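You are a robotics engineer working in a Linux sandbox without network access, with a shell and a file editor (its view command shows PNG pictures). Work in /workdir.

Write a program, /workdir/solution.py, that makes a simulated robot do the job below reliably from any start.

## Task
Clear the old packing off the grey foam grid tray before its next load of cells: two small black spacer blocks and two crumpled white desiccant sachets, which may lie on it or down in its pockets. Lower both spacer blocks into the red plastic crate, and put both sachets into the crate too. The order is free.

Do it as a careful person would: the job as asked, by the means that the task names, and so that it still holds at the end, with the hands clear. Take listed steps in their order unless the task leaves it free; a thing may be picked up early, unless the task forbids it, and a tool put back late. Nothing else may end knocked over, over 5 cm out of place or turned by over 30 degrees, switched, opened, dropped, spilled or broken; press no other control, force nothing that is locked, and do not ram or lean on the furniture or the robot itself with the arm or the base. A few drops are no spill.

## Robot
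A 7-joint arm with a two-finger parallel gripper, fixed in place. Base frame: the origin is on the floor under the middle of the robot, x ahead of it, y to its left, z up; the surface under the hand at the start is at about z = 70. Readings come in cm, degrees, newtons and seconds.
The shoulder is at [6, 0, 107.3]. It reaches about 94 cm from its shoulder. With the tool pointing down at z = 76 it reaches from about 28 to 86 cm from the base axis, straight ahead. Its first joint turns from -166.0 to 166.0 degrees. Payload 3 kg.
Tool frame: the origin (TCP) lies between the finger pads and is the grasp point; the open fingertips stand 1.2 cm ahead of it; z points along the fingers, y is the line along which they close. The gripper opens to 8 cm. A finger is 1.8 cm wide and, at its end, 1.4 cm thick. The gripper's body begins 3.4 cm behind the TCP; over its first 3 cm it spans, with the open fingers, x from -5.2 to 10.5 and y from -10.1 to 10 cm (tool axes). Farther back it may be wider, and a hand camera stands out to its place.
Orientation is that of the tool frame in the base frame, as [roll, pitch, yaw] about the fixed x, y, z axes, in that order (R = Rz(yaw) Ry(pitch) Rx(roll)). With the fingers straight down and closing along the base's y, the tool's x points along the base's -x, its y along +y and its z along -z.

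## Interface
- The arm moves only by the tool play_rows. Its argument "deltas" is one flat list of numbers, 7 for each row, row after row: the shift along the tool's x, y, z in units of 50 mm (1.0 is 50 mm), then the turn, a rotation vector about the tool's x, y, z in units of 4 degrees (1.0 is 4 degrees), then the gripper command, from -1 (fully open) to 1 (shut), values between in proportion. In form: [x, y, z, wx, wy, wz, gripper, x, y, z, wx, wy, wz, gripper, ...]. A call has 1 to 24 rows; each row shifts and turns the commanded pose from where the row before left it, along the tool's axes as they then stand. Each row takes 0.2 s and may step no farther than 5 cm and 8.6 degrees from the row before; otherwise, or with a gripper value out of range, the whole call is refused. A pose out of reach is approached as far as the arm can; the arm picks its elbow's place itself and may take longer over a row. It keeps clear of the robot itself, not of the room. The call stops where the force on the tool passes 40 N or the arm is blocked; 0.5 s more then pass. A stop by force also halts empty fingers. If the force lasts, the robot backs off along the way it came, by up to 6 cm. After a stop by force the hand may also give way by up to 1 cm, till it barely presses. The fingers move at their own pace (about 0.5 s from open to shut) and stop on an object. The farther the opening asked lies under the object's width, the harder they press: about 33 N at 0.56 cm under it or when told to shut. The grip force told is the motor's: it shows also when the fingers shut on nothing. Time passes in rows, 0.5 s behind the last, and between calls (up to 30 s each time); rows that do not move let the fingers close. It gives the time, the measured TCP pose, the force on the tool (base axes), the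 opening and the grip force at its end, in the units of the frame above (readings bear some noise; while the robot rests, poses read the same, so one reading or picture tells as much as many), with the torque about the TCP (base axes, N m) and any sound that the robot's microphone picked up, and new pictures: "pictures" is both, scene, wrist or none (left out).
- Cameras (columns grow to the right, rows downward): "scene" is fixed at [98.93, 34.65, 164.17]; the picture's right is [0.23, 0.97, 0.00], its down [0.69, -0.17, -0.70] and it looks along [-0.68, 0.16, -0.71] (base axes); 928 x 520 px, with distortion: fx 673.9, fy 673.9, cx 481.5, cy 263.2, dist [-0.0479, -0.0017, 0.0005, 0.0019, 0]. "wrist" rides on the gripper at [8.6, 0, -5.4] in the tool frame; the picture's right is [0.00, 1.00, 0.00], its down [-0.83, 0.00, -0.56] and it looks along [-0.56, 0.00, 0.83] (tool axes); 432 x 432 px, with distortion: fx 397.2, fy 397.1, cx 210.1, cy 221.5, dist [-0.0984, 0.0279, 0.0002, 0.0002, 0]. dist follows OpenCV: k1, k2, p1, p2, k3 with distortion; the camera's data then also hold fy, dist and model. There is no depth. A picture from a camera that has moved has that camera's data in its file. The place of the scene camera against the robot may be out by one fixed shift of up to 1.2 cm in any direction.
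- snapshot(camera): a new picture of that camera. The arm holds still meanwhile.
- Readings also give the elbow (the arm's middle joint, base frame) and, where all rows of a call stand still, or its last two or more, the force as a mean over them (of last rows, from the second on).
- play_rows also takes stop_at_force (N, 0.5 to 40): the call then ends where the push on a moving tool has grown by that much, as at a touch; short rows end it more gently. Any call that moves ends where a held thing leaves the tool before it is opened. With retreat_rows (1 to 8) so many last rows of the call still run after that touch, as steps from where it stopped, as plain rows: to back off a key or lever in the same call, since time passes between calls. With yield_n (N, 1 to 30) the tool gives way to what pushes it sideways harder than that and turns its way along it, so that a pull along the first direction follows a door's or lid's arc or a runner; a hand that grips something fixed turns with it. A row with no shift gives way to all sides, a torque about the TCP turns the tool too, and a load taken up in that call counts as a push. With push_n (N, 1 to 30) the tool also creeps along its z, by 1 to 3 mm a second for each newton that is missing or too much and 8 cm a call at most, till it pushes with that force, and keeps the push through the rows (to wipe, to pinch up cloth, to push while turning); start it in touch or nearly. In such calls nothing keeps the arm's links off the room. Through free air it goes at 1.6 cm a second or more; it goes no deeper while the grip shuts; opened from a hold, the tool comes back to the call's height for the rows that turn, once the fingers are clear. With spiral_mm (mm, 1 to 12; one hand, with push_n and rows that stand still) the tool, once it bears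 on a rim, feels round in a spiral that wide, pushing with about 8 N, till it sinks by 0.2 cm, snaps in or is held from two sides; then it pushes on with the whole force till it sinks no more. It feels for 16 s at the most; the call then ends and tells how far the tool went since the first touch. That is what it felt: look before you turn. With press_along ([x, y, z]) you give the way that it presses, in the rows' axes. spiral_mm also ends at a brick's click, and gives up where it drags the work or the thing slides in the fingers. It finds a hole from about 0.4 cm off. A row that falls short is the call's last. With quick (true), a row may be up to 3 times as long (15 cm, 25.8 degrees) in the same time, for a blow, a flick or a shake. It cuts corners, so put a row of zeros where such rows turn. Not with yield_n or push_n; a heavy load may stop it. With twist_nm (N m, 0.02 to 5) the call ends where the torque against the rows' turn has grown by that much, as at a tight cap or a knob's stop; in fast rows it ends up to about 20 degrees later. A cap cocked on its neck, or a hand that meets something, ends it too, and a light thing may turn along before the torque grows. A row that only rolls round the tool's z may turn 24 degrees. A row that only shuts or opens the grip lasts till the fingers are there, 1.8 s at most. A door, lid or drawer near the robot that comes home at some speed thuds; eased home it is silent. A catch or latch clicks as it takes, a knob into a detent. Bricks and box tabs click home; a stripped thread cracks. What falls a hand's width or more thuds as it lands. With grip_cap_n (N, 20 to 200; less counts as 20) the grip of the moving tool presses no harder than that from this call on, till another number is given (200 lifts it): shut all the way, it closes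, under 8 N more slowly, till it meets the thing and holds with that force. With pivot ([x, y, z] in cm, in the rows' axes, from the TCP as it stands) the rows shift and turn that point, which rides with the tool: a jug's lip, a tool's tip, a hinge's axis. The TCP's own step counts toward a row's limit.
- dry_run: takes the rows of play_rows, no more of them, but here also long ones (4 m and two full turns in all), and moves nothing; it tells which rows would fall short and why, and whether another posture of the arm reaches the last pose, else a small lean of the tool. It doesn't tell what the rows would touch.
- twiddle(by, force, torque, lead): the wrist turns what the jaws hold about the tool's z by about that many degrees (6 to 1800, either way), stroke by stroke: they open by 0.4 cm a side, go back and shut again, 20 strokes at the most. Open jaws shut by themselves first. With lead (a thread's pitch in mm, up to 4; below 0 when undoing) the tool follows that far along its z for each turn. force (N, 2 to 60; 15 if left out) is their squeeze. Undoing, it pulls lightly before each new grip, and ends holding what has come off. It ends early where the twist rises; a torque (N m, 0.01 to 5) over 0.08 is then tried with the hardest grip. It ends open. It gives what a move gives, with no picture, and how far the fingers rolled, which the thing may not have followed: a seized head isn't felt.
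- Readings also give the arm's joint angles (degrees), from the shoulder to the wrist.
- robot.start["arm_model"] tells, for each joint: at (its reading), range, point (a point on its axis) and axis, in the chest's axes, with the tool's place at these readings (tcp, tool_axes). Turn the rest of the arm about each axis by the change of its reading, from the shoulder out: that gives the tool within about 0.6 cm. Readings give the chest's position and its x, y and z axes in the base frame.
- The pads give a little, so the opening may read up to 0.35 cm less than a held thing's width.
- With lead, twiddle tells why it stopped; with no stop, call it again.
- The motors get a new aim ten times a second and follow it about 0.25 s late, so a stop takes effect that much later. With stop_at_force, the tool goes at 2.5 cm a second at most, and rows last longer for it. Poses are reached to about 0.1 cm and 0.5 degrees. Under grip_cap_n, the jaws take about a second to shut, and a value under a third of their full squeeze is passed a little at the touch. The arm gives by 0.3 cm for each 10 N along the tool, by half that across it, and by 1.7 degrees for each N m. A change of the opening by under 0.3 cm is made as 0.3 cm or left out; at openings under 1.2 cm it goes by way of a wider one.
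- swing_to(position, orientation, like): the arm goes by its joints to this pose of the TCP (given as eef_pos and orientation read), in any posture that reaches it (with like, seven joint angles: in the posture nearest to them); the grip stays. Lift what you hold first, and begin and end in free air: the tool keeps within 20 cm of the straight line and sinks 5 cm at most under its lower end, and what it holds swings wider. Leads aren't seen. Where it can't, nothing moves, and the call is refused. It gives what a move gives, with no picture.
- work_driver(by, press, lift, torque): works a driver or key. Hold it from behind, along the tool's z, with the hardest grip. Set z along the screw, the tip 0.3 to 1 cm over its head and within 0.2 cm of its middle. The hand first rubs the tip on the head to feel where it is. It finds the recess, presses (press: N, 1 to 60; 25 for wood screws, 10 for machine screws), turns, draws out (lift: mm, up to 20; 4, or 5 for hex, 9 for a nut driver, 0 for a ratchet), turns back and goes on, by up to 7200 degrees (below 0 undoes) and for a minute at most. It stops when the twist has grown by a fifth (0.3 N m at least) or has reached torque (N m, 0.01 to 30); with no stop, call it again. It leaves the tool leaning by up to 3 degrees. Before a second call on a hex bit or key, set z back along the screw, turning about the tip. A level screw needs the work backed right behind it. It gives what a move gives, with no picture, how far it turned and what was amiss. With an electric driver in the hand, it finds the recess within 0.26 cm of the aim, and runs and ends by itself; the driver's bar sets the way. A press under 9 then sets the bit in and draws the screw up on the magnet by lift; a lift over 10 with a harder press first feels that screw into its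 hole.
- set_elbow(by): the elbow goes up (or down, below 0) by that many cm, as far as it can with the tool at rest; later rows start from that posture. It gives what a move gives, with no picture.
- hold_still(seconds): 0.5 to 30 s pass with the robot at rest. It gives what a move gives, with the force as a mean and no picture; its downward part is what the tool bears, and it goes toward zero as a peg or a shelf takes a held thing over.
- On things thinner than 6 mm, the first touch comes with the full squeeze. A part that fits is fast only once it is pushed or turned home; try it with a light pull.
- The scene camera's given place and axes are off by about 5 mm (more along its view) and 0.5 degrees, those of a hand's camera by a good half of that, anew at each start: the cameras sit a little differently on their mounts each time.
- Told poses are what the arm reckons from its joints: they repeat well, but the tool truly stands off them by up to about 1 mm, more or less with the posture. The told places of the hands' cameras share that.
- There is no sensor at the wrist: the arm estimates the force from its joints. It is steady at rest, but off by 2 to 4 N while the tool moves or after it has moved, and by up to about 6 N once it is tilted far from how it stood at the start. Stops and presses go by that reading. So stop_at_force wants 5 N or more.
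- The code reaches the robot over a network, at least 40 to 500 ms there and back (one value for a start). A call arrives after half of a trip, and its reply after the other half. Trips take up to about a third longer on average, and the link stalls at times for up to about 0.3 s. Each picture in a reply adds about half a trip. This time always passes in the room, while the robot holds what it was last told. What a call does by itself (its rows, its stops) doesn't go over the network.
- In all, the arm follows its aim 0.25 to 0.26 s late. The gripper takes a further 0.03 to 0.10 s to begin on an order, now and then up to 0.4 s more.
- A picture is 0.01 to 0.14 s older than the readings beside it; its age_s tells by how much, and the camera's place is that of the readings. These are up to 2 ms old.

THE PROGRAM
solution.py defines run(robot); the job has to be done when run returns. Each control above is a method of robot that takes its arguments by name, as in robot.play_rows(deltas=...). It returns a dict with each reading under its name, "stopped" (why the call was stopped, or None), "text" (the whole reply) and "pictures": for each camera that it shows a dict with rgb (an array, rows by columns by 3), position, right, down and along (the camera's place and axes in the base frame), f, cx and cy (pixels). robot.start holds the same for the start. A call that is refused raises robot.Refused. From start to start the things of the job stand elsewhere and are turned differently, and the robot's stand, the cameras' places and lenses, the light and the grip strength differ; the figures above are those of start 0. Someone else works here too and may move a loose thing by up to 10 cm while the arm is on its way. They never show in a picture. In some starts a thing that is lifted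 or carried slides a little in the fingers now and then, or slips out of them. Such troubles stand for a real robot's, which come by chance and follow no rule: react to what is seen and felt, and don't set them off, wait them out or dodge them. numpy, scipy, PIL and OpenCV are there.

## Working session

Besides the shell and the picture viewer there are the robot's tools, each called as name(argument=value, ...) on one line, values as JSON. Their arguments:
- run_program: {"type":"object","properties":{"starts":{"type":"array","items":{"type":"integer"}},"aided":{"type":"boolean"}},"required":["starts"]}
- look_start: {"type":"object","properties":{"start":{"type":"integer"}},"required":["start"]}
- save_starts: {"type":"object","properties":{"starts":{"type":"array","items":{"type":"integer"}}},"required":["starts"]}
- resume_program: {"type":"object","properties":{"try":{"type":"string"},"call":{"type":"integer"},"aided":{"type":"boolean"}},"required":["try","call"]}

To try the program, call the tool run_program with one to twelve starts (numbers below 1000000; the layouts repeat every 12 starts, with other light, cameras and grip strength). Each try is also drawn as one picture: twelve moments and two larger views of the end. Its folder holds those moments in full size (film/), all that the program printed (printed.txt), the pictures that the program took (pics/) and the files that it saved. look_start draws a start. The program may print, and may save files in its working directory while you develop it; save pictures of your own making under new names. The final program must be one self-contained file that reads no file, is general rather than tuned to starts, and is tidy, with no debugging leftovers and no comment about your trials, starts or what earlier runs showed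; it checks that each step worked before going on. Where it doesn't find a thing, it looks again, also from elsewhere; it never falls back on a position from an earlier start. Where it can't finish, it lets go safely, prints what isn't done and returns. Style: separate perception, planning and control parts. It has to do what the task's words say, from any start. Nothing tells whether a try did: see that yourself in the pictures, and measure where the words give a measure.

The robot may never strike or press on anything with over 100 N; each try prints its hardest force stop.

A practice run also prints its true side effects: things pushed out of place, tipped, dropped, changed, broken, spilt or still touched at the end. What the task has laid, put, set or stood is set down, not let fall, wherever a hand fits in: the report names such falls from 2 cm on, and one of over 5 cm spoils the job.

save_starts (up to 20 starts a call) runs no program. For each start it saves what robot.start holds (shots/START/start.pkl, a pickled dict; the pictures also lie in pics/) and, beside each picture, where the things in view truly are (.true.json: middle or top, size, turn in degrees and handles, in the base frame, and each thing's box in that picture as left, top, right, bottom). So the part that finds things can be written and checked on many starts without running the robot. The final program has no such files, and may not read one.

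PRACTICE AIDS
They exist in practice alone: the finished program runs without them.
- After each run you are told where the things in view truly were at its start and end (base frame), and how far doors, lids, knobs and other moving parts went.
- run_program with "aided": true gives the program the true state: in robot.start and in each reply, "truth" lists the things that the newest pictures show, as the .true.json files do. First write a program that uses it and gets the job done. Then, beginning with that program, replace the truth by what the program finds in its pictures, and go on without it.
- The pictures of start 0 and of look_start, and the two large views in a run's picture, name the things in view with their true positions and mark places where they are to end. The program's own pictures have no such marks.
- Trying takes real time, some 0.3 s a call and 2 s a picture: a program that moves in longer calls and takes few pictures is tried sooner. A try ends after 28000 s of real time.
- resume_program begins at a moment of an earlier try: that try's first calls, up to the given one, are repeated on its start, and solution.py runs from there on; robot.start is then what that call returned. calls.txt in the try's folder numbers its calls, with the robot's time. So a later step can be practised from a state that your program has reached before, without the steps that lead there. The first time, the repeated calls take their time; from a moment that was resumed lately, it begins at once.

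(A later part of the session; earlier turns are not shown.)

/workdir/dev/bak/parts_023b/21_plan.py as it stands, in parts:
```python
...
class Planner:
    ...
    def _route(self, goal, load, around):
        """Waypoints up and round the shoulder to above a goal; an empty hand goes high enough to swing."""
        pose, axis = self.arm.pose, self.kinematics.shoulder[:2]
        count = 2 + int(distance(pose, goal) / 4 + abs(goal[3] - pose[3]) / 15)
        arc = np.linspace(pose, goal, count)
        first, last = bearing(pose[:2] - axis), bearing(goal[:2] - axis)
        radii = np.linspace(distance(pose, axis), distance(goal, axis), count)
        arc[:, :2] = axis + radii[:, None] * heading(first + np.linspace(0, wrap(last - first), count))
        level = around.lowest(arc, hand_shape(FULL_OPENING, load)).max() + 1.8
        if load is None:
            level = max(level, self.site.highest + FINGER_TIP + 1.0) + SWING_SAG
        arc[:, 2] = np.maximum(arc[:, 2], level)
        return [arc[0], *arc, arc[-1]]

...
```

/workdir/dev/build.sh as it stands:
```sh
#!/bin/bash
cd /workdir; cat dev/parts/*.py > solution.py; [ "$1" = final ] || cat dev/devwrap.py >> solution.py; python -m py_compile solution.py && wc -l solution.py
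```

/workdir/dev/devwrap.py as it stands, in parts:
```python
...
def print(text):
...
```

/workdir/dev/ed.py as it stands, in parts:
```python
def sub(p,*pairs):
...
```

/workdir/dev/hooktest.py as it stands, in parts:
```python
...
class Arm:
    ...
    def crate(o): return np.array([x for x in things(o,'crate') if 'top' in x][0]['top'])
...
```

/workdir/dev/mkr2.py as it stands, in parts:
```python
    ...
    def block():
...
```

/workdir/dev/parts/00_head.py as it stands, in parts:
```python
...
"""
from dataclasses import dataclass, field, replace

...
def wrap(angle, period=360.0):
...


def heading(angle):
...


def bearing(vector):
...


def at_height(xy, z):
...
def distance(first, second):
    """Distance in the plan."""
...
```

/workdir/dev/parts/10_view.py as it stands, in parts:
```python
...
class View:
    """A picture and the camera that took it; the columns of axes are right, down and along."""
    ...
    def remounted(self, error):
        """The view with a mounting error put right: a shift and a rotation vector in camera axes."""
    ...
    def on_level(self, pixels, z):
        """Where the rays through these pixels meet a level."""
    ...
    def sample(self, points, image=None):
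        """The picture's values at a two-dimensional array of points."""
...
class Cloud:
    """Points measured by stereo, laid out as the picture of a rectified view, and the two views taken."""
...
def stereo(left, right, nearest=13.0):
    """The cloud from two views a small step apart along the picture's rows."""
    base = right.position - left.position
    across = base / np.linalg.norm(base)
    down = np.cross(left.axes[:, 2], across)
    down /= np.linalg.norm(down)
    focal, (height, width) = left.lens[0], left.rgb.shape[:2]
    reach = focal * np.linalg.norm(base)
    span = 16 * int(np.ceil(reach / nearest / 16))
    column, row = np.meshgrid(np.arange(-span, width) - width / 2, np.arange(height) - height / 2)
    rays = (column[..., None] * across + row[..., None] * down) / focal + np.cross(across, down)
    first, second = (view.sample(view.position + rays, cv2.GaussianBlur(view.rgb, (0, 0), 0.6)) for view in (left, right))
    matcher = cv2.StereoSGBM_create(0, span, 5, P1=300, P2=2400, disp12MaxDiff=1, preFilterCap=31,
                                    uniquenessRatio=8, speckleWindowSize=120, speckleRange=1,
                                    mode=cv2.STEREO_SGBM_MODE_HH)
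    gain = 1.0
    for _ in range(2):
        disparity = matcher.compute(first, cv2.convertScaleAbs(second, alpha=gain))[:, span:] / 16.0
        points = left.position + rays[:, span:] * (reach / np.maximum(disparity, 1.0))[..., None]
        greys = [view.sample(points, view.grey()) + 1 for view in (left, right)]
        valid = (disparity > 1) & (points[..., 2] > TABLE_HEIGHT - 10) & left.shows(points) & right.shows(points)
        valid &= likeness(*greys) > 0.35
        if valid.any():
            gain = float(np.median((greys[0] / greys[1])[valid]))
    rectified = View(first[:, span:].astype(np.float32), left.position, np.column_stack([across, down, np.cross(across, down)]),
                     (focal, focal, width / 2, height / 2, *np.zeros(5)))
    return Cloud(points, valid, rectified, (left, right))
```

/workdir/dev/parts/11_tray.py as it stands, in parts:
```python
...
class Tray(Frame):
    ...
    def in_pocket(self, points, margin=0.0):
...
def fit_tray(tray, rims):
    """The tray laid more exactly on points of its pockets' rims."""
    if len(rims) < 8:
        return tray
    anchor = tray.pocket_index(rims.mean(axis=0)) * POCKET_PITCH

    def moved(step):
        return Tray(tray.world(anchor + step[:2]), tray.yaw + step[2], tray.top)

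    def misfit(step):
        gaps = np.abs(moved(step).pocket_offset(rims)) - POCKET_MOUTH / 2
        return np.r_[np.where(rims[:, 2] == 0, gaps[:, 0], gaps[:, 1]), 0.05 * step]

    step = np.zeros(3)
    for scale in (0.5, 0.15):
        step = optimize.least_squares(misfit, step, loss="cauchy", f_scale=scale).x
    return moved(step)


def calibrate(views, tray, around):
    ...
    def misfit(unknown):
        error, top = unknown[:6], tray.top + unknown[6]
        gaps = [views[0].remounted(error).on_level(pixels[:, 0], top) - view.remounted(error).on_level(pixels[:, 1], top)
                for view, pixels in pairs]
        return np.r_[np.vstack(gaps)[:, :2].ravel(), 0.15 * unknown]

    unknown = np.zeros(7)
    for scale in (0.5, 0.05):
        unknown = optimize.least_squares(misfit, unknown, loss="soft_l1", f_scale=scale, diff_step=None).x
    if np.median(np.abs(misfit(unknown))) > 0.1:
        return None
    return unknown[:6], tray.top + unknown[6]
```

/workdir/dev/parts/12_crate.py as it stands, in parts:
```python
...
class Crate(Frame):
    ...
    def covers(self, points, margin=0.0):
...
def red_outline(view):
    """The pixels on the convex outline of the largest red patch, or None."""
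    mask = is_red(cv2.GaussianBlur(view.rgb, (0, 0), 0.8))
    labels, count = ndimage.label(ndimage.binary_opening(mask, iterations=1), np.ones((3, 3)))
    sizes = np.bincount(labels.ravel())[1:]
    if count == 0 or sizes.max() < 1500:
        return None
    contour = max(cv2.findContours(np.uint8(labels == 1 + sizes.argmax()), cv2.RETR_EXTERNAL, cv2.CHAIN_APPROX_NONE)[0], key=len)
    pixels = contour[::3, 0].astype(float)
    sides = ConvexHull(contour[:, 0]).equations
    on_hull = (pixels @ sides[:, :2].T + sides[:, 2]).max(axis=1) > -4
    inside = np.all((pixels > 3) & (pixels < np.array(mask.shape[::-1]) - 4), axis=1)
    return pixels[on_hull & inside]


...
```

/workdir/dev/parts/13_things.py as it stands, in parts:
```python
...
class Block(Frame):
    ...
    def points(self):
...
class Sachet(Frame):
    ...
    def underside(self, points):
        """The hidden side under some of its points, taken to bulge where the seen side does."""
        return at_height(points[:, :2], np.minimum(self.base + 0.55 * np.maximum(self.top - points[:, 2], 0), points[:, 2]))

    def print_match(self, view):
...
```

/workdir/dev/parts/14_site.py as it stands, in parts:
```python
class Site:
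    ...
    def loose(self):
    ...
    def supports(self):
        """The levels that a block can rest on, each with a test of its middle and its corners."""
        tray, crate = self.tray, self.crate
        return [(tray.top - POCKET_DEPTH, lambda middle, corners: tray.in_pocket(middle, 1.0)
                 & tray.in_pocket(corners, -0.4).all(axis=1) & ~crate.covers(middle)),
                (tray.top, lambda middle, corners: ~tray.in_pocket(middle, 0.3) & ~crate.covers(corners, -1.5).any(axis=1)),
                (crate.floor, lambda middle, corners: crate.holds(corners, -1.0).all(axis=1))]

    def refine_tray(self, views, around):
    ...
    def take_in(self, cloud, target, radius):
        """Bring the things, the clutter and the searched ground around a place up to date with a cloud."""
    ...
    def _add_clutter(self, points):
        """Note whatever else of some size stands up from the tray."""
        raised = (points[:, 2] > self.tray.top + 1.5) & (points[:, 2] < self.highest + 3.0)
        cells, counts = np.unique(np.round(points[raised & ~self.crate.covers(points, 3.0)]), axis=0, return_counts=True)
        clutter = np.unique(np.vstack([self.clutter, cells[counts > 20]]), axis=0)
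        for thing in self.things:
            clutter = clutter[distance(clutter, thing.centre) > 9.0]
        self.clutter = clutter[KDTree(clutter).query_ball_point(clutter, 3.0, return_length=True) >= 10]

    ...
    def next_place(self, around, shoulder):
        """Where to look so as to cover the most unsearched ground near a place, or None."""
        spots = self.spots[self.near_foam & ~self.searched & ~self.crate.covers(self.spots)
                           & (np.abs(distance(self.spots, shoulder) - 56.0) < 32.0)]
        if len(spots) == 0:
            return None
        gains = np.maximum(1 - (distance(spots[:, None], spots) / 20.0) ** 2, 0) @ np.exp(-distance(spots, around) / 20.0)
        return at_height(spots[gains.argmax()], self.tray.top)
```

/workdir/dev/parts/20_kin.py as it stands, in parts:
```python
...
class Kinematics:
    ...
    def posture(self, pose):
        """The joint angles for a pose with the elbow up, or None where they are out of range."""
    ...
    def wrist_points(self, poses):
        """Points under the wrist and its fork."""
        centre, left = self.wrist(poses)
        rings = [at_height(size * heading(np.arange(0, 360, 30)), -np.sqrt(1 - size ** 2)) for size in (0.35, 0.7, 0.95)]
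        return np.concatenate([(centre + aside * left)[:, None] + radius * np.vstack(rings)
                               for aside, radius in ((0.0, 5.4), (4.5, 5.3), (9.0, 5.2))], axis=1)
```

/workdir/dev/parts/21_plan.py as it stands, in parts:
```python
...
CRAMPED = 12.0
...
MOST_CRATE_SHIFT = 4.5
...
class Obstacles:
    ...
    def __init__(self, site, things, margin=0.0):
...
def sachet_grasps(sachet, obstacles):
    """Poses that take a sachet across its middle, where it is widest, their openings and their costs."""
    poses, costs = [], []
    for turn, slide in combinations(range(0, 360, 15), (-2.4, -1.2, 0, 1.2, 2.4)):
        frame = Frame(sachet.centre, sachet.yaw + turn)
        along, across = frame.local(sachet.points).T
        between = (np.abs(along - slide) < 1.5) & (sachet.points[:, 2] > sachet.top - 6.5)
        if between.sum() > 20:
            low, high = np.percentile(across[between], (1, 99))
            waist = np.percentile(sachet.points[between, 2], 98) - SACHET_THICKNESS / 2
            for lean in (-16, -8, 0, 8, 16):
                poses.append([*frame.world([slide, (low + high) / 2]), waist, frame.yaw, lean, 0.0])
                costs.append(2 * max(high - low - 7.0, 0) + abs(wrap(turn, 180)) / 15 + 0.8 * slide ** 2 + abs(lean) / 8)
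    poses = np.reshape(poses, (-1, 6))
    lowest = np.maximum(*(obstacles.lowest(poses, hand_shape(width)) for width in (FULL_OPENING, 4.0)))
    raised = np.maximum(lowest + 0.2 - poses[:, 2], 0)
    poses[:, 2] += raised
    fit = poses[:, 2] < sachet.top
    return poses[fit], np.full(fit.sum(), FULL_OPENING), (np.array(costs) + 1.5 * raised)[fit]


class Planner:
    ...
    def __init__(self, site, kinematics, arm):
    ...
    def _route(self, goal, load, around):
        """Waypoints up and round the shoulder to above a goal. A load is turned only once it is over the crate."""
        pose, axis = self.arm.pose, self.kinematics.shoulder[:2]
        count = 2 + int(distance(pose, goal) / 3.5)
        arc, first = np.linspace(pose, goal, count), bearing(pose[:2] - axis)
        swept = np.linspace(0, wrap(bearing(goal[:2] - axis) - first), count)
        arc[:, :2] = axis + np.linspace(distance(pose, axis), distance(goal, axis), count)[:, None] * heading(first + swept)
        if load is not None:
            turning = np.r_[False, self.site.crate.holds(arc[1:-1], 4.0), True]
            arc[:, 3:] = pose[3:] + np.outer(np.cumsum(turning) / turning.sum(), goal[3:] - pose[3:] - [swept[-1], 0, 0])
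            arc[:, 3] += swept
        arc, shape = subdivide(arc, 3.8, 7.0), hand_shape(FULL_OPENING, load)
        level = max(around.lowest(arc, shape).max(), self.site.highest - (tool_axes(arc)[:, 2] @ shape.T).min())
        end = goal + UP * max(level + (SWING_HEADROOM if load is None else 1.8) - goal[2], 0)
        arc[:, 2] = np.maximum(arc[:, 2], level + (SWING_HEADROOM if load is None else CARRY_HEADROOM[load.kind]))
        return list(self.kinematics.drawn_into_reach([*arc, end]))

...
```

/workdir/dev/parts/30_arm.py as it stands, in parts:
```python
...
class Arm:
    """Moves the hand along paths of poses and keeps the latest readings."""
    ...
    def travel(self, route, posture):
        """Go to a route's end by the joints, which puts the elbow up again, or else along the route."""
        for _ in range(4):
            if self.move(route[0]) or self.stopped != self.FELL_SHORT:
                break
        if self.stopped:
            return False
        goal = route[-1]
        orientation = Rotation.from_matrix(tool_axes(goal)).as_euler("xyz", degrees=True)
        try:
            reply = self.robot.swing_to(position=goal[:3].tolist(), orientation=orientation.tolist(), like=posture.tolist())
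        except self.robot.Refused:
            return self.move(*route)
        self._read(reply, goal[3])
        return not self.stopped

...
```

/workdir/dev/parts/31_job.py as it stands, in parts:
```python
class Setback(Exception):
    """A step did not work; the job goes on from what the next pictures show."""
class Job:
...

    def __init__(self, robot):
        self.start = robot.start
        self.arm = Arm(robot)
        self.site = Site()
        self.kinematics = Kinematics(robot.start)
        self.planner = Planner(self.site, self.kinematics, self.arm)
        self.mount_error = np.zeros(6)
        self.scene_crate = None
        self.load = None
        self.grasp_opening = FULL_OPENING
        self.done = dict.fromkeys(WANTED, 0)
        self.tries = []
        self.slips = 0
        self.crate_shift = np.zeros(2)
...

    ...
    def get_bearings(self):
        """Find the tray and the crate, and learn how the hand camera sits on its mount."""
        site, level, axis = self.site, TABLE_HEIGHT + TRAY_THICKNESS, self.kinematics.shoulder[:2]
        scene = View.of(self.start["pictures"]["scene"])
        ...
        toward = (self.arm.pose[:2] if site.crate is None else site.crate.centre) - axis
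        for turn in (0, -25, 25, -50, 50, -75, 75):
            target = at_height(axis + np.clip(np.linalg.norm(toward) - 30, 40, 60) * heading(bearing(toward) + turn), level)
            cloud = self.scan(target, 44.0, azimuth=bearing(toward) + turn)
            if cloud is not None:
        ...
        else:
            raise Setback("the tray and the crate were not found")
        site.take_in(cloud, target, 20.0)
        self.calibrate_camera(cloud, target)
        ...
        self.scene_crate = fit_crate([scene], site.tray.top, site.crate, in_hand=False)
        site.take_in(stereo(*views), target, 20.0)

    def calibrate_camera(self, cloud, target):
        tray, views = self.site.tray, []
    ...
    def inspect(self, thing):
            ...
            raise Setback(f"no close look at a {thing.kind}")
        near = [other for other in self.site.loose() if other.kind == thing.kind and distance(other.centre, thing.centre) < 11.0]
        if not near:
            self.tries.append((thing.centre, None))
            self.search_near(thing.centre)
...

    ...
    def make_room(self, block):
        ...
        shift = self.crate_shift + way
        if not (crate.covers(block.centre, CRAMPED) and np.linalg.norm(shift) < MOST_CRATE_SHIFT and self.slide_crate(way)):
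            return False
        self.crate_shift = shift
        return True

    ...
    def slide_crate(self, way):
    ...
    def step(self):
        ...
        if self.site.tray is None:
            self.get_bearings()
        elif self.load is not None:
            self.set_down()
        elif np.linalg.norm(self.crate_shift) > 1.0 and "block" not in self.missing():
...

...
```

```bash
cd /workdir; dev/build.sh final; python -m pyflakes solution.py 2>&1 | head; python -m pycodestyle --max-line-length=125 solution.py 2>&1 | head -30; awk '{ if (length($0)>120) print FILENAME": "FNR": "length($0) }' dev/parts/*.py; python - <<'E'
import ast,re,collections
src=open('/workdir/solution.py').read()
t=ast.parse(src)
names=collections.Counter()
for n in ast.walk(t):
    if isinstance(n,ast.Name): names[n.id]+=1
    if isinstance(n,ast.Attribute): names[n.attr]+=1
for n in ast.walk(t):
    if isinstance(n,(ast.FunctionDef,ast.ClassDef)) and names[n.name]==0: print('unused def',n.name)
    if isinstance(n,ast.Assign):
        for tg in n.targets:
            for x in ast.walk(tg):
                if isinstance(x,ast.Name) and names[x.id]<=1: print('unused name',x.id,n.lineno)
                if isinstance(x,ast.Attribute) and names[x.attr]<=1: print('unused attr',x.attr,n.lineno)
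    if isinstance(n,(ast.Import,ast.ImportFrom)):
        for a in n.names:
            if names[a.asname or a.name]==0: print('unused import',a.name)
E
cat dev/ed.py; cat dev/devwrap.py | head -70
```

```text
1591 solution.py
python3.13: No module named pyflakes
python3.13: No module named pycodestyle
dev/parts/10_view.py: 104: 122
dev/parts/10_view.py: 117: 128
dev/parts/11_tray.py: 112: 121
dev/parts/12_crate.py: 47: 129
dev/parts/13_things.py: 45: 124
dev/parts/14_site.py: 44: 124
dev/parts/14_site.py: 82: 121
dev/parts/14_site.py: 97: 122
dev/parts/20_kin.py: 79: 121
dev/parts/21_plan.py: 119: 121
dev/parts/21_plan.py: 140: 124
dev/parts/21_plan.py: 143: 121
dev/parts/30_arm.py: 48: 124
dev/parts/31_job.py: 78: 124
dev/parts/31_job.py: 174: 129
dev/parts/31_job.py: 244: 124
unused import field
unused def __init__
unused def __init__
unused def __init__
unused def __init__
unused def __init__
unused def __init__
def sub(p,*pairs):
    p='/workdir/dev/parts/'+p; s=open(p).read()
    for a,b in pairs:
        assert a in s,(p,a); s=s.replace(a,b)
    open(p,'w').write(s)


# ---- development wrapper (not part of the final program)
import pickle as _pk, time as _tm, traceback as _tb
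_run = run
class _Proxy:
    def __init__(s, robot):
        s.r, s.start, s.Refused, s.log = robot, robot.start, robot.Refused, []
    def __getattr__(s, name):
        def call(**k):
            o = getattr(s.r, name)(**k)
            c = dict(o)
            if o.get('pictures'):
                c['pictures'] = {n: {a: (cv2.imencode('.png', np.ascontiguousarray(b))[1] if a == 'rgb' else b) for a, b in p.items()} for n, p in o['pictures'].items()}
            s.log.append((name, k, c))
            if name != 'snapshot':
                opt = {a: b for a, b in k.items() if a not in ('deltas','position','orientation','like')}
                _T.append(f"   {len(s.log)} t{o['t']:.1f} n{len(k.get('deltas', []))//7} {opt or ''} {o['eef_pos']} {np.round(reading_to_pose(o, 0)[3:5])} w{o['grip_width']} F{o['contact_force']} {(o['stopped'] or '')[:70]}")
            return o
        return call
_T = []
def _fmt(x):
    if isinstance(x, Block): return f"Block({np.round(x.centre,1)},{x.yaw:.0f},{x.size},{x.base:.1f},{x.score:.2f})"
    if isinstance(x, Sachet): return f"Sachet({np.round(x.centre,1)},{x.yaw:.0f},top {x.top:.1f})"
    if isinstance(x, Plan): return f"Plan({np.round(x.goal,1)},{x.opening:.1f},z {x.route[0][2]:.1f}{np.round(x.stroke[:2],1) if x.stroke.any() else ''})"
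    if isinstance(x, (list, tuple)): return '[' + ','.join(_fmt(y) for y in x[:6]) + ']'
    if isinstance(x, np.ndarray): return str(np.round(x, 1)) if x.size < 8 else '..'
    if isinstance(x, float): return f"{x:.2f}"
    return str(x) if isinstance(x, (int, str, bool, np.bool_)) or x is None else '.'
def _trace(cls, name, after=None):
    f = getattr(cls, name)
    def g(self, *a, **k):
        if cls is Job: _T.append(f"> {name}({','.join(_fmt(x) for x in a)})")
        try: r = f(self, *a, **k)
        except Setback as e:
            _T.append(f"! {name}: {e}"); raise
        if after or cls is not Job or r is not None: _T.append(f"< {name} = {_fmt(r)} {after(self) if after else ''}")
        return r
    setattr(cls, name, g)
for _n in ('pick_up', 'set_down', 'drag', 'slide_crate', 'search', 'arrived_in_crate', 'crate_has_moved', 'put_back'): _trace(Job, _n)
_trace(Job, 'calibrate_camera', lambda j: f"{np.round(j.mount_error,2)} top {j.site.tray.top:.2f}")
_trace(Job, 'measure_crate', lambda j: f"{np.round(j.site.crate.centre,1)} {j.site.crate.yaw:.1f}")
_trace(Site, 'take_in', lambda s: _fmt(s.things) + f" clutter {len(s.clutter)}")
for _n in ('grasp', 'set_down', 'drag', 'crate_slide'): _trace(Planner, _n)
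_trace(Sachet, 'print_match'); _trace(Block, 'still_shown')
_print = print
_S = []
def print(text):
    _T.append('## ' + text); _S.append(text.replace('Setback: ', '').replace('the fingers ', '')[:46])
def run(robot):
    p = _Proxy(robot)
    try: _run(p)
    except Exception: _T.append(_tb.format_exc()); _print(_tb.format_exc()[-400:])
    finally:
        _print('; '.join(f'{_S.count(x)}x {x}' for x in dict.fromkeys(_S)))
        open('trace.txt', 'w').write('\n'.join(_T) + '\n')
        _pk.dump(dict(start=robot.start, log=p.log), open('log.pkl', 'wb'))
```

```bash
cd /workdir; python - <<'E'
import sys; sys.path.insert(0,'dev')
from ed import sub
sub('00_head.py',("from dataclasses import dataclass, field, replace","from dataclasses import dataclass, replace"))
sub('10_view.py',
("""    first, second = (view.sample(view.position + rays, cv2.GaussianBlur(view.rgb, (0, 0), 0.6)) for view in (left, right))
""","""    first, second = (view.sample(view.position + rays, cv2.GaussianBlur(view.rgb, (0, 0), 0.6))
                     for view in (left, right))
"""),
("""    rectified = View(first[:, span:].astype(np.float32), left.position, np.column_stack([across, down, np.cross(across, down)]),
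                     (focal, focal, width / 2, height / 2, *np.zeros(5)))
    return Cloud(points, valid, rectified, (left, right))
""","""    axes = np.column_stack([across, down, np.cross(across, down)])
    lens = (focal, focal, width / 2, height / 2, *np.zeros(5))
    return Cloud(points, valid, View(first[:, span:].astype(np.float32), left.position, axes, lens), (left, right))
"""))
sub('11_tray.py',
("""        gaps = [views[0].remounted(error).on_level(pixels[:, 0], top) - view.remounted(error).on_level(pixels[:, 1], top)
""","""        first = views[0].remounted(error)
        gaps = [first.on_level(pixels[:, 0], top) - view.remounted(error).on_level(pixels[:, 1], top)
"""),
("f_scale=scale, diff_step=None).x","f_scale=scale).x"))
sub('12_crate.py',
("""    contour = max(cv2.findContours(np.uint8(labels == 1 + sizes.argmax()), cv2.RETR_EXTERNAL, cv2.CHAIN_APPROX_NONE)[0], key=len)
""","""    patch = np.uint8(labels == 1 + sizes.argmax())
    contour = max(cv2.findContours(patch, cv2.RETR_EXTERNAL, cv2.CHAIN_APPROX_NONE)[0], key=len)
"""))
sub('13_things.py',
("""        return at_height(points[:, :2], np.minimum(self.base + 0.55 * np.maximum(self.top - points[:, 2], 0), points[:, 2]))
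""","""        mirrored = self.base + 0.55 * np.maximum(self.top - points[:, 2], 0)
        return at_height(points[:, :2], np.minimum(mirrored, points[:, 2]))
"""))
sub('14_site.py',
("""                (tray.top, lambda middle, corners: ~tray.in_pocket(middle, 0.3) & ~crate.covers(corners, -1.5).any(axis=1)),
""","""                (tray.top, lambda middle, corners: ~tray.in_pocket(middle, 0.3)
                 & ~crate.covers(corners, -1.5).any(axis=1)),
"""),
("""        cells, counts = np.unique(np.round(points[raised & ~self.crate.covers(points, 3.0)]), axis=0, return_counts=True)
""","""        raised &= ~self.crate.covers(points, 3.0)
        cells, counts = np.unique(np.round(points[raised]), axis=0, return_counts=True)
"""),
("""        gains = np.maximum(1 - (distance(spots[:, None], spots) / 20.0) ** 2, 0) @ np.exp(-distance(spots, around) / 20.0)
""","""        coverage = np.maximum(1 - (distance(spots[:, None], spots) / 20.0) ** 2, 0)
        gains = coverage @ np.exp(-distance(spots, around) / 20.0)
"""))
sub('20_kin.py',
("""        rings = [at_height(size * heading(np.arange(0, 360, 30)), -np.sqrt(1 - size ** 2)) for size in (0.35, 0.7, 0.95)]
        return np.concatenate([(centre + aside * left)[:, None] + radius * np.vstack(rings)
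""","""        circle = heading(np.arange(0, 360, 30))
        rings = [at_height(size * circle, -np.sqrt(1 - size ** 2)) for size in (0.35, 0.7, 0.95)]
        return np.concatenate([(centre + aside * left)[:, None] + radius * np.vstack(rings)
"""))
sub('21_plan.py',
("""                costs.append(2 * max(high - low - 7.0, 0) + abs(wrap(turn, 180)) / 15 + 0.8 * slide ** 2 + abs(lean) / 8)
""","""                costs.append(2 * max(high - low - 7.0, 0) + abs(wrap(turn, 180)) / 15
                             + 0.8 * slide ** 2 + abs(lean) / 8)
"""),
("""        arc[:, :2] = axis + np.linspace(distance(pose, axis), distance(goal, axis), count)[:, None] * heading(first + swept)
""","""        radii = np.linspace(distance(pose, axis), distance(goal, axis), count)
        arc[:, :2] = axis + radii[:, None] * heading(first + swept)
"""),
("""            arc[:, 3:] = pose[3:] + np.outer(np.cumsum(turning) / turning.sum(), goal[3:] - pose[3:] - [swept[-1], 0, 0])
""","""            own_turn = goal[3:] - pose[3:] - [swept[-1], 0, 0]
            arc[:, 3:] = pose[3:] + np.outer(np.cumsum(turning) / turning.sum(), own_turn)
"""))
sub('30_arm.py',
("""            reply = self.robot.swing_to(position=goal[:3].tolist(), orientation=orientation.tolist(), like=posture.tolist())
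""","""            reply = self.robot.swing_to(position=goal[:3].tolist(), orientation=orientation.tolist(),
                                        like=posture.tolist())
"""))
sub('31_job.py',
("""            target = at_height(axis + np.clip(np.linalg.norm(toward) - 30, 40, 60) * heading(bearing(toward) + turn), level)
""","""            target = at_height(axis + radius * heading(bearing(toward) + turn), level)
"""),
("""        for turn in (0, -25, 25, -50, 50, -75, 75):
""","""        radius = np.clip(np.linalg.norm(toward) - 30, 40, 60)
        for turn in (0, -25, 25, -50, 50, -75, 75):
"""),
("""        near = [other for other in self.site.loose() if other.kind == thing.kind and distance(other.centre, thing.centre) < 11.0]
""","""        near = [other for other in self.site.loose()
                if other.kind == thing.kind and distance(other.centre, thing.centre) < 11.0]
"""),
("""        if not (crate.covers(block.centre, CRAMPED) and np.linalg.norm(shift) < MOST_CRATE_SHIFT and self.slide_crate(way)):
            return False
""","""        allowed = crate.covers(block.centre, CRAMPED) and np.linalg.norm(shift) < MOST_CRATE_SHIFT
        if not (allowed and self.slide_crate(way)):
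            return False
"""),
# give up cleanly where the tray or the crate cannot be found
('''        """Find the tray and the crate, and learn how the hand camera sits on its mount."""
''','''        """Find the tray and the crate and learn how the hand camera sits on its mount; False if they are not found."""
'''),
("""        for turn in (0, -25, 25, -50, 50, -75, 75):
""","""        for turn in (0, -25, 25, -50, 50, -75, 75, -12, 12, -37, 37, -100, 100):
"""),
("""            raise Setback("the tray and the crate were not found")
""","""            print("The tray and the crate were not found.")
            return False
"""),
("""        site.take_in(stereo(*views), target, 20.0)
""","""        site.take_in(stereo(*views), target, 20.0)
        return True
"""),
("""            self.get_bearings()
        elif self.load is not None:
""","""            return self.get_bearings()
        if self.load is not None:
"""),
("""    def __init__(self, robot):
        self.start = robot.start
        self.arm = Arm(robot)
""","""    def __init__(self, robot):
        self.start = robot.start
        self.arm = Arm(robot)
"""))
E
cat > dev/build.sh <<'E'
#!/bin/bash
cd /workdir
python - <<'P'
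import glob
parts=[open(f).read().strip('\n') for f in sorted(glob.glob('dev/parts/*.py'))]
open('solution.py','w').write('\n\n\n'.join(parts)+'\n')
P
[ "$1" = final ] || cat dev/devwrap.py >> solution.py
python -m py_compile solution.py && wc -l solution.py
E
dev/build.sh final; awk '{ if (length($0)>120) print FILENAME": "FNR": "length($0) }' solution.py; grep -n "^class\|^def\|^@\|^# ==" solution.py | wc -l
python - <<'E'
import re
L=open('/workdir/solution.py').read().split('\n')
for i,l in enumerate(L):
    if re.match(r'(class |def |@|# ==)',l) and not L[i-1].startswith('@') and not (L[i-1]=='' and (L[i-2]=='' or L[i-2].startswith('# =='))): print('spacing',i+1,l)
    if l.rstrip()!=l: print('trail',i+1)
    if i>2 and l=='' and L[i-1]=='' and L[i-2]=='' : print('3 blanks',i+1)
E
grep -n -i "trial\|start [0-9]\|run [0-9]\|layout\|debug\|open(\|truth" solution.py
```

```text
1606 solution.py
65
```

run_program(starts=[80,81,82,83,84,85,86,87,88,89,90,91])

```text
start 80: the program ran to its end; ended at 282 s after 137 calls; force stops 0; side effects: none; picture: runs/044_start80/film.png
truly, at the start (base frame, cm): spacer block middle [22.5, 36.7, 75.7], turned 45.0 degrees; reject crate top [50.9, 50.9, 81.3], turned 135.0 degrees; spacer block middle [52.0, 7.2, 75.7], turned 45.0 degrees; desiccant sachet middle [36.2, 13.8, 82.2], turned 45.0 degrees; desiccant sachet middle [7.9, 41.8, 82.9], turned 45.0 degrees
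truly, at the end (base frame, cm): spacer block middle [41.4, 50.9, 82.6], turned 44.0 degrees; reject crate top [50.8, 51.0, 81.3], turned 135.0 degrees; spacer block middle [60.7, 51.0, 82.6], turned 45.0 degrees; desiccant sachet middle [57.9, 41.1, 85.6], turned 44.0 degrees; desiccant sachet middle [44.1, 59.5, 86.3], turned 49.0 degrees; reject crate middle [50.8, 51.0, 88.6], turned 135.0 degrees; foam grid tray middle [53.3, 67.6, 75.0], turned 45.0 degrees
Setback: a block slipped out of the fingers
Done: both spacer blocks and both sachets are in the crate.

start 81: the program ran to its end; ended at 279 s after 143 calls; force stops 0; side effects: none; picture: runs/044_start81/film.png
truly, at the start (base frame, cm): spacer block middle [24.2, 55.5, 75.7], turned 45.0 degrees; reject crate top [52.6, 69.8, 81.3], turned 135.0 degrees; spacer block middle [53.6, 26.0, 75.7], turned 45.0 degrees; desiccant sachet middle [37.8, 32.7, 82.2], turned 45.0 degrees; desiccant sachet middle [9.5, 60.7, 82.9], turned 45.0 degrees
truly, at the end (base frame, cm): spacer block middle [52.5, 60.5, 82.6], turned 45.0 degrees; reject crate top [52.5, 69.9, 81.3], turned 135.0 degrees; spacer block middle [44.4, 68.4, 82.6], turned 45.0 degrees; desiccant sachet middle [48.8, 64.8, 85.6], turned -45.0 degrees; desiccant sachet middle [59.4, 67.4, 86.3], turned -34.0 degrees; reject crate middle [52.5, 69.9, 88.6], turned 135.0 degrees
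Done: both spacer blocks and both sachets are in the crate.

start 82: the program ran to its end; ended at 289 s after 137 calls; force stops 0; side effects: none; picture: runs/044_start82/film.png
truly, at the start (base frame, cm): spacer block middle [29.6, 36.0, 75.7], turned 45.0 degrees; reject crate top [58.0, 50.2, 81.3], turned 135.0 degrees; spacer block middle [59.1, 6.5, 75.7], turned 45.0 degrees; desiccant sachet middle [43.3, 13.1, 82.2], turned 45.0 degrees; desiccant sachet middle [14.9, 41.1, 82.9], turned 45.0 degrees
truly, at the end (base frame, cm): spacer block middle [57.7, 39.9, 82.6], turned 45.0 degrees; reject crate top [57.9, 50.3, 81.3], turned 135.0 degrees; spacer block middle [48.7, 57.2, 82.6], turned 134.0 degrees; desiccant sachet middle [67.2, 50.6, 85.6], turned -45.0 degrees; desiccant sachet middle [57.3, 59.1, 86.3], turned -35.0 degrees; reject crate middle [57.9, 50.3, 88.6], turned 135.0 degrees; foam grid tray middle [60.4, 66.9, 75.0], turned 45.0 degrees
Done: both spacer blocks and both sachets are in the crate.

start 83: the program ran to its end; ended at 266 s after 150 calls; force stops 1, the hardest at 40 N; side effects: none; picture: runs/044_start83/film.png
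truly, at the start (base frame, cm): spacer block middle [40.6, 10.0, 75.7], turned 0.0 degrees; reject crate top [70.7, 0.0, 81.3], turned 90.0 degrees; spacer block middle [40.6, -31.7, 75.7], turned 0.0 degrees; desiccant sachet middle [34.1, -15.8, 82.2], turned 0.0 degrees; desiccant sachet middle [33.8, 24.0, 82.9], turned 0.0 degrees
truly, at the end (base frame, cm): spacer block middle [63.6, -6.9, 82.6], turned 0.0 degrees; reject crate top [70.7, 0.1, 81.3], turned 90.0 degrees; spacer block middle [77.3, 7.0, 82.6], turned 0.0 degrees; desiccant sachet middle [68.9, 12.5, 85.6], turned 2.0 degrees; desiccant sachet middle [76.6, -7.0, 86.3], turned -76.0 degrees; reject crate middle [70.7, 0.1, 88.6], turned 90.0 degrees; foam grid tray middle [84.2, 10.0, 75.0], turned 0.0 degrees
Setback: a block slipped out of the fingers
Setback: a block slipped out of the fingers
Setback: the fingers shut to 0.45 cm on a sachet
Done: both spacer blocks and both sachets are in the crate.

start 84: the program ran to its end; ended at 261 s after 156 calls; force stops 0; side effects: spacer was dropped, not set down; spacer block was let fall 16 cm into its place; picture: runs/044_start84/film.png
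truly, at the start (base frame, cm): spacer block middle [19.0, 60.7, 75.7], turned 45.0 degrees; reject crate top [47.4, 74.9, 81.3], turned 135.0 degrees; spacer block middle [48.5, 31.2, 75.7], turned 45.0 degrees; desiccant sachet middle [32.7, 37.9, 82.2], turned 45.0 degrees; desiccant sachet middle [4.4, 65.9, 82.9], turned 45.0 degrees
truly, at the end (base frame, cm): spacer block middle [47.3, 65.3, 82.6], turned 45.0 degrees; reject crate top [47.3, 75.0, 81.3], turned 135.0 degrees; spacer block middle [48.0, 80.3, 82.6], turned 78.0 degrees; desiccant sachet middle [40.4, 72.8, 85.6], turned 134.0 degrees; desiccant sachet middle [50.0, 73.0, 85.1], turned 149.0 degrees; reject crate middle [47.3, 75.0, 88.6], turned 135.0 degrees
Setback: a block slipped out of the fingers
Setback: a block slipped out of the fingers
Done: both spacer blocks and both sachets are in the crate.

start 85: the program ran to its end; ended at 361 s after 162 calls; force stops 0; side effects: none; picture: runs/044_start85/film.png
truly, at the start (base frame, cm): spacer block middle [26.8, 33.8, 75.7], turned 45.0 degrees; reject crate top [55.2, 48.1, 81.3], turned 135.0 degrees; spacer block middle [56.3, 4.3, 75.7], turned 45.0 degrees; desiccant sachet middle [40.4, 11.0, 82.2], turned 45.0 degrees; desiccant sachet middle [12.1, 39.0, 82.9], turned 45.0 degrees
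truly, at the end (base frame, cm): spacer block middle [45.1, 47.4, 82.6], turned 45.0 degrees; reject crate top [55.1, 48.2, 81.3], turned 135.0 degrees; spacer block middle [65.2, 47.9, 82.6], turned 45.0 degrees; desiccant sachet middle [55.2, 37.8, 85.6], turned 137.0 degrees; desiccant sachet middle [48.8, 56.8, 86.3], turned 46.0 degrees; reject crate middle [55.1, 48.2, 88.6], turned 135.0 degrees
Setback: a block was moved
Done: both spacer blocks and both sachets are in the crate.

start 86: the program ran to its end; ended at 259 s after 138 calls; force stops 0; side effects: none; picture: runs/044_start86/film.png
truly, at the start (base frame, cm): spacer block middle [27.3, 45.4, 75.7], turned 45.0 degrees; reject crate top [55.6, 59.6, 81.3], turned 135.0 degrees; spacer block middle [56.7, 15.9, 75.7], turned 45.0 degrees; desiccant sachet middle [40.9, 22.5, 82.2], turned 45.0 degrees; desiccant sachet middle [12.6, 50.5, 82.9], turned 45.0 degrees; battery cell middle [-2.2, 74.9, 84.7], turned 45.0 degrees
truly, at the end (base frame, cm): spacer block middle [55.2, 49.4, 82.6], turned 45.0 degrees; reject crate top [55.5, 59.7, 81.3], turned 135.0 degrees; spacer block middle [45.9, 66.6, 82.6], turned 135.0 degrees; desiccant sachet middle [53.0, 59.7, 85.6], turned 45.0 degrees; desiccant sachet middle [64.7, 52.2, 86.3], turned -127.0 degrees; reject crate middle [55.5, 59.7, 88.6], turned 135.0 degrees; foam grid tray middle [58.1, 76.3, 75.0], turned 45.0 degrees
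Done: both spacer blocks and both sachets are in the crate.

start 87: the program ran to its end; ended at 290 s after 165 calls; force stops 0; side effects: none; picture: runs/044_start87/film.png
truly, at the start (base frame, cm): spacer block middle [21.3, 56.6, 75.7], turned 45.0 degrees; reject crate top [49.6, 70.9, 81.3], turned 135.0 degrees; spacer block middle [50.7, 27.1, 75.7], turned 45.0 degrees; desiccant sachet middle [34.9, 33.8, 82.2], turned 45.0 degrees; desiccant sachet middle [6.6, 61.8, 82.9], turned 45.0 degrees
truly, at the end (base frame, cm): spacer block middle [49.6, 61.3, 82.6], turned 45.0 degrees; reject crate top [49.5, 70.9, 81.3], turned 135.0 degrees; spacer block middle [40.1, 71.0, 82.6], turned 45.0 degrees; desiccant sachet middle [45.5, 66.2, 85.6], turned -49.0 degrees; desiccant sachet middle [57.7, 68.8, 86.3], turned 143.0 degrees; reject crate middle [49.5, 70.9, 88.6], turned 135.0 degrees
Setback: a block slipped out of the fingers
Done: both spacer blocks and both sachets are in the crate.

start 88: the program ran to its end; ended at 287 s after 138 calls; force stops 0; side effects: none; picture: runs/044_start88/film.png
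truly, at the start (base frame, cm): spacer block middle [22.5, 50.1, 75.7], turned 45.0 degrees; reject crate top [50.9, 64.3, 81.3], turned 135.0 degrees; spacer block middle [52.0, 20.6, 75.7], turned 45.0 degrees; desiccant sachet middle [36.2, 27.3, 82.2], turned 45.0 degrees; desiccant sachet middle [7.9, 55.3, 82.9], turned 45.0 degrees
truly, at the end (base frame, cm): spacer block middle [41.3, 64.2, 82.6], turned 46.0 degrees; reject crate top [50.8, 64.4, 81.3], turned 135.0 degrees; spacer block middle [50.8, 54.6, 82.6], turned 45.0 degrees; desiccant sachet middle [60.6, 56.5, 85.6], turned -127.0 degrees; desiccant sachet middle [41.4, 70.2, 86.3], turned 61.0 degrees; reject crate middle [50.8, 64.4, 88.6], turned 135.0 degrees; foam grid tray middle [53.4, 81.0, 75.0], turned 45.0 degrees
Done: both spacer blocks and both sachets are in the crate.

start 89: the program ran to its end; ended at 272 s after 138 calls; force stops 0; side effects: none; picture: runs/044_start89/film.png
truly, at the start (base frame, cm): spacer block middle [20.6, 41.8, 75.7], turned 45.0 degrees; reject crate top [49.0, 56.1, 81.3], turned 135.0 degrees; spacer block middle [50.1, 12.3, 75.7], turned 45.0 degrees; desiccant sachet middle [34.3, 19.0, 82.2], turned 45.0 degrees; desiccant sachet middle [6.0, 47.0, 82.9], turned 45.0 degrees
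truly, at the end (base frame, cm): spacer block middle [48.8, 46.0, 82.6], turned 45.0 degrees; reject crate top [49.0, 56.1, 81.3], turned 135.0 degrees; spacer block middle [59.0, 55.9, 82.6], turned 45.0 degrees; desiccant sachet middle [48.9, 65.3, 85.6], turned 133.0 degrees; desiccant sachet middle [40.1, 56.2, 86.3], turned 142.0 degrees; reject crate middle [49.0, 56.1, 88.6], turned 135.0 degrees; foam grid tray middle [51.5, 72.7, 75.0], turned 45.0 degrees
Done: both spacer blocks and both sachets are in the crate.

start 90: the program ran to its end; ended at 270 s after 137 calls; force stops 0; side effects: none; picture: runs/044_start90/film.png
truly, at the start (base frame, cm): spacer block middle [20.6, 34.8, 75.7], turned 45.0 degrees; reject crate top [49.0, 49.0, 81.3], turned 135.0 degrees; spacer block middle [50.1, 5.3, 75.7], turned 45.0 degrees; desiccant sachet middle [34.3, 11.9, 82.2], turned 45.0 degrees; desiccant sachet middle [6.0, 39.9, 82.9], turned 45.0 degrees
truly, at the end (base frame, cm): spacer block middle [39.1, 48.4, 82.6], turned 45.0 degrees; reject crate top [48.9, 49.1, 81.3], turned 135.0 degrees; spacer block middle [58.9, 48.9, 82.6], turned 45.0 degrees; desiccant sachet middle [48.7, 39.6, 85.6], turned 121.0 degrees; desiccant sachet middle [42.2, 58.2, 86.3], turned 54.0 degrees; reject crate middle [48.9, 49.1, 88.6], turned 135.0 degrees
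Done: both spacer blocks and both sachets are in the crate.

start 91: the program ran to its end; ended at 342 s after 180 calls; force stops 0; side effects: none; picture: runs/044_start91/film.png
truly, at the start (base frame, cm): spacer block middle [36.7, 43.7, 75.7], turned 45.0 degrees; reject crate top [65.1, 58.0, 81.3], turned 135.0 degrees; spacer block middle [66.2, 14.2, 75.7], turned 45.0 degrees; desiccant sachet middle [50.3, 20.9, 82.2], turned 45.0 degrees; desiccant sachet middle [22.0, 48.9, 82.9], turned 45.0 degrees
truly, at the end (base frame, cm): spacer block middle [55.3, 58.2, 82.6], turned 45.0 degrees; reject crate top [65.0, 58.1, 81.3], turned 135.0 degrees; spacer block middle [65.2, 48.2, 82.6], turned -139.0 degrees; desiccant sachet middle [61.1, 61.9, 84.8], turned 134.0 degrees; desiccant sachet middle [61.4, 53.1, 86.3], turned 150.0 degrees; reject crate middle [65.0, 58.1, 88.6], turned 135.0 degrees; foam grid tray middle [67.5, 74.6, 75.0], turned 45.0 degrees
Setback: a block slipped out of the fingers
Setback: a block slipped out of the fingers
Setback: a block slipped out of the fingers
Done: both spacer blocks and both sachets are in the crate.
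```

```bash
cd /workdir; ls runs/044_start84 runs/044_start84/pics | head -80; cat runs/044_start84/printed.txt; cut -c1-220 runs/044_start84/calls.txt | sed -n 1,110p
```

```text
runs/044_start84:
calls.txt
film
film.png
pics
printed.txt
solution.py

runs/044_start84/pics:
000_scene.json
000_scene.png
000_wrist.json
000_wrist.png
003_wrist.json
003_wrist.png
005_wrist.json
005_wrist.png
010_wrist.json
010_wrist.png
015_wrist.json
015_wrist.png
020_wrist.json
020_wrist.png
024_wrist.json
024_wrist.png
028_wrist.json
028_wrist.png
032_wrist.json
032_wrist.png
036_wrist.json
036_wrist.png
038_wrist.json
038_wrist.png
042_wrist.json
042_wrist.png
044_wrist.json
044_wrist.png
049_wrist.json
049_wrist.png
051_wrist.json
051_wrist.png
056_wrist.json
056_wrist.png
067_wrist.json
067_wrist.png
070_wrist.json
070_wrist.png
075_wrist.json
075_wrist.png
077_wrist.json
077_wrist.png
082_wrist.json
082_wrist.png
090_scene.json
090_scene.png
099_wrist.json
099_wrist.png
101_wrist.json
101_wrist.png
106_wrist.json
106_wrist.png
108_wrist.json
108_wrist.png
113_wrist.json
113_wrist.png
125_wrist.json
125_wrist.png
127_wrist.json
127_wrist.png
132_wrist.json
132_wrist.png
134_wrist.json
134_wrist.png
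139_wrist.json
139_wrist.png
146_scene.json
146_scene.png
154_wrist.json
154_wrist.png
156_wrist.json
Setback: a block slipped out of the fingers
Setback: a block slipped out of the fingers
Done: both spacer blocks and both sachets are in the crate.
1 0.9 s play_rows
2 3.7 s swing_to
3 3.8 s snapshot
4 4.8 s play_rows
5 4.8 s snapshot
6 9.2 s play_rows
7 10.4 s swing_to
8 11.3 s play_rows
9 11.4 s snapshot
10 12.4 s play_rows
11 14.9 s swing_to
12 15.9 s play_rows
13 15.9 s snapshot
14 17.0 s play_rows
15 19.5 s swing_to
16 20.4 s play_rows
17 20.5 s snapshot
18 21.5 s play_rows
19 24.2 s swing_to
20 25.1 s play_rows
21 25.2 s snapshot
22 26.7 s play_rows
23 29.6 s swing_to
24 29.7 s snapshot
25 30.5 s play_rows
26 31.8 s swing_to
27 31.9 s snapshot
28 35.2 s play_rows
29 38.7 s swing_to
30 38.8 s snapshot
31 39.7 s play_rows
32 39.8 s snapshot
33 43.4 s play_rows
34 46.0 s swing_to
35 46.1 s snapshot
36 47.1 s play_rows
37 47.1 s snapshot
38 51.1 s play_rows
39 52.3 s swing_to
40 53.7 s play_rows
41 53.7 s snapshot
42 54.7 s play_rows
43 54.8 s snapshot
44 58.5 s play_rows
45 60.0 s swing_to
46 62.9 s play_rows
47 63.0 s snapshot
48 66.8 s play_rows
49 68.8 s play_rows
50 70.3 s play_rows
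51 72.6 s play_rows
52 73.7 s play_rows
53 75.3 s play_rows
54 76.1 s play_rows
55 77.3 s swing_to
56 77.3 s snapshot
57 78.5 s play_rows
58 78.5 s snapshot
59 82.2 s play_rows
60 83.3 s swing_to
61 84.7 s play_rows
62 84.7 s snapshot
63 85.7 s play_rows
64 85.7 s snapshot
65 89.7 s play_rows
66 91.1 s swing_to
67 94.0 s play_rows
68 94.1 s snapshot
69 97.9 s play_rows
70 100.1 s play_rows
71 101.6 s play_rows
72 103.8 s play_rows
73 106.7 s play_rows
74 106.8 s snapshot
75 113.8 s play_rows
76 115.9 s play_rows
77 117.7 s play_rows
78 119.6 s play_rows
79 120.6 s play_rows
80 122.3 s swing_to
81 122.3 s snapshot
82 123.3 s play_rows
83 123.4 s snapshot
84 127.3 s play_rows
85 129.6 s swing_to
86 131.0 s play_rows
87 131.0 s snapshot
88 132.0 s play_rows
89 132.1 s snapshot
90 135.8 s play_rows
91 137.2 s swing_to
92 140.2 s play_rows
93 140.2 s snapshot
94 144.1 s play_rows
95 146.2 s play_rows
96 147.7 s play_rows
97 149.7 s play_rows
98 153.9 s play_rows
99 155.0 s play_rows
100 156.6 s play_rows
101 157.5 s play_rows
102 159.0 s swing_to
103 159.1 s snapshot
104 160.2 s play_rows
105 160.2 s snapshot
106 164.1 s play_rows
107 167.0 s swing_to
108 168.0 s play_rows
109 168.0 s snapshot
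110 169.0 s play_rows
```

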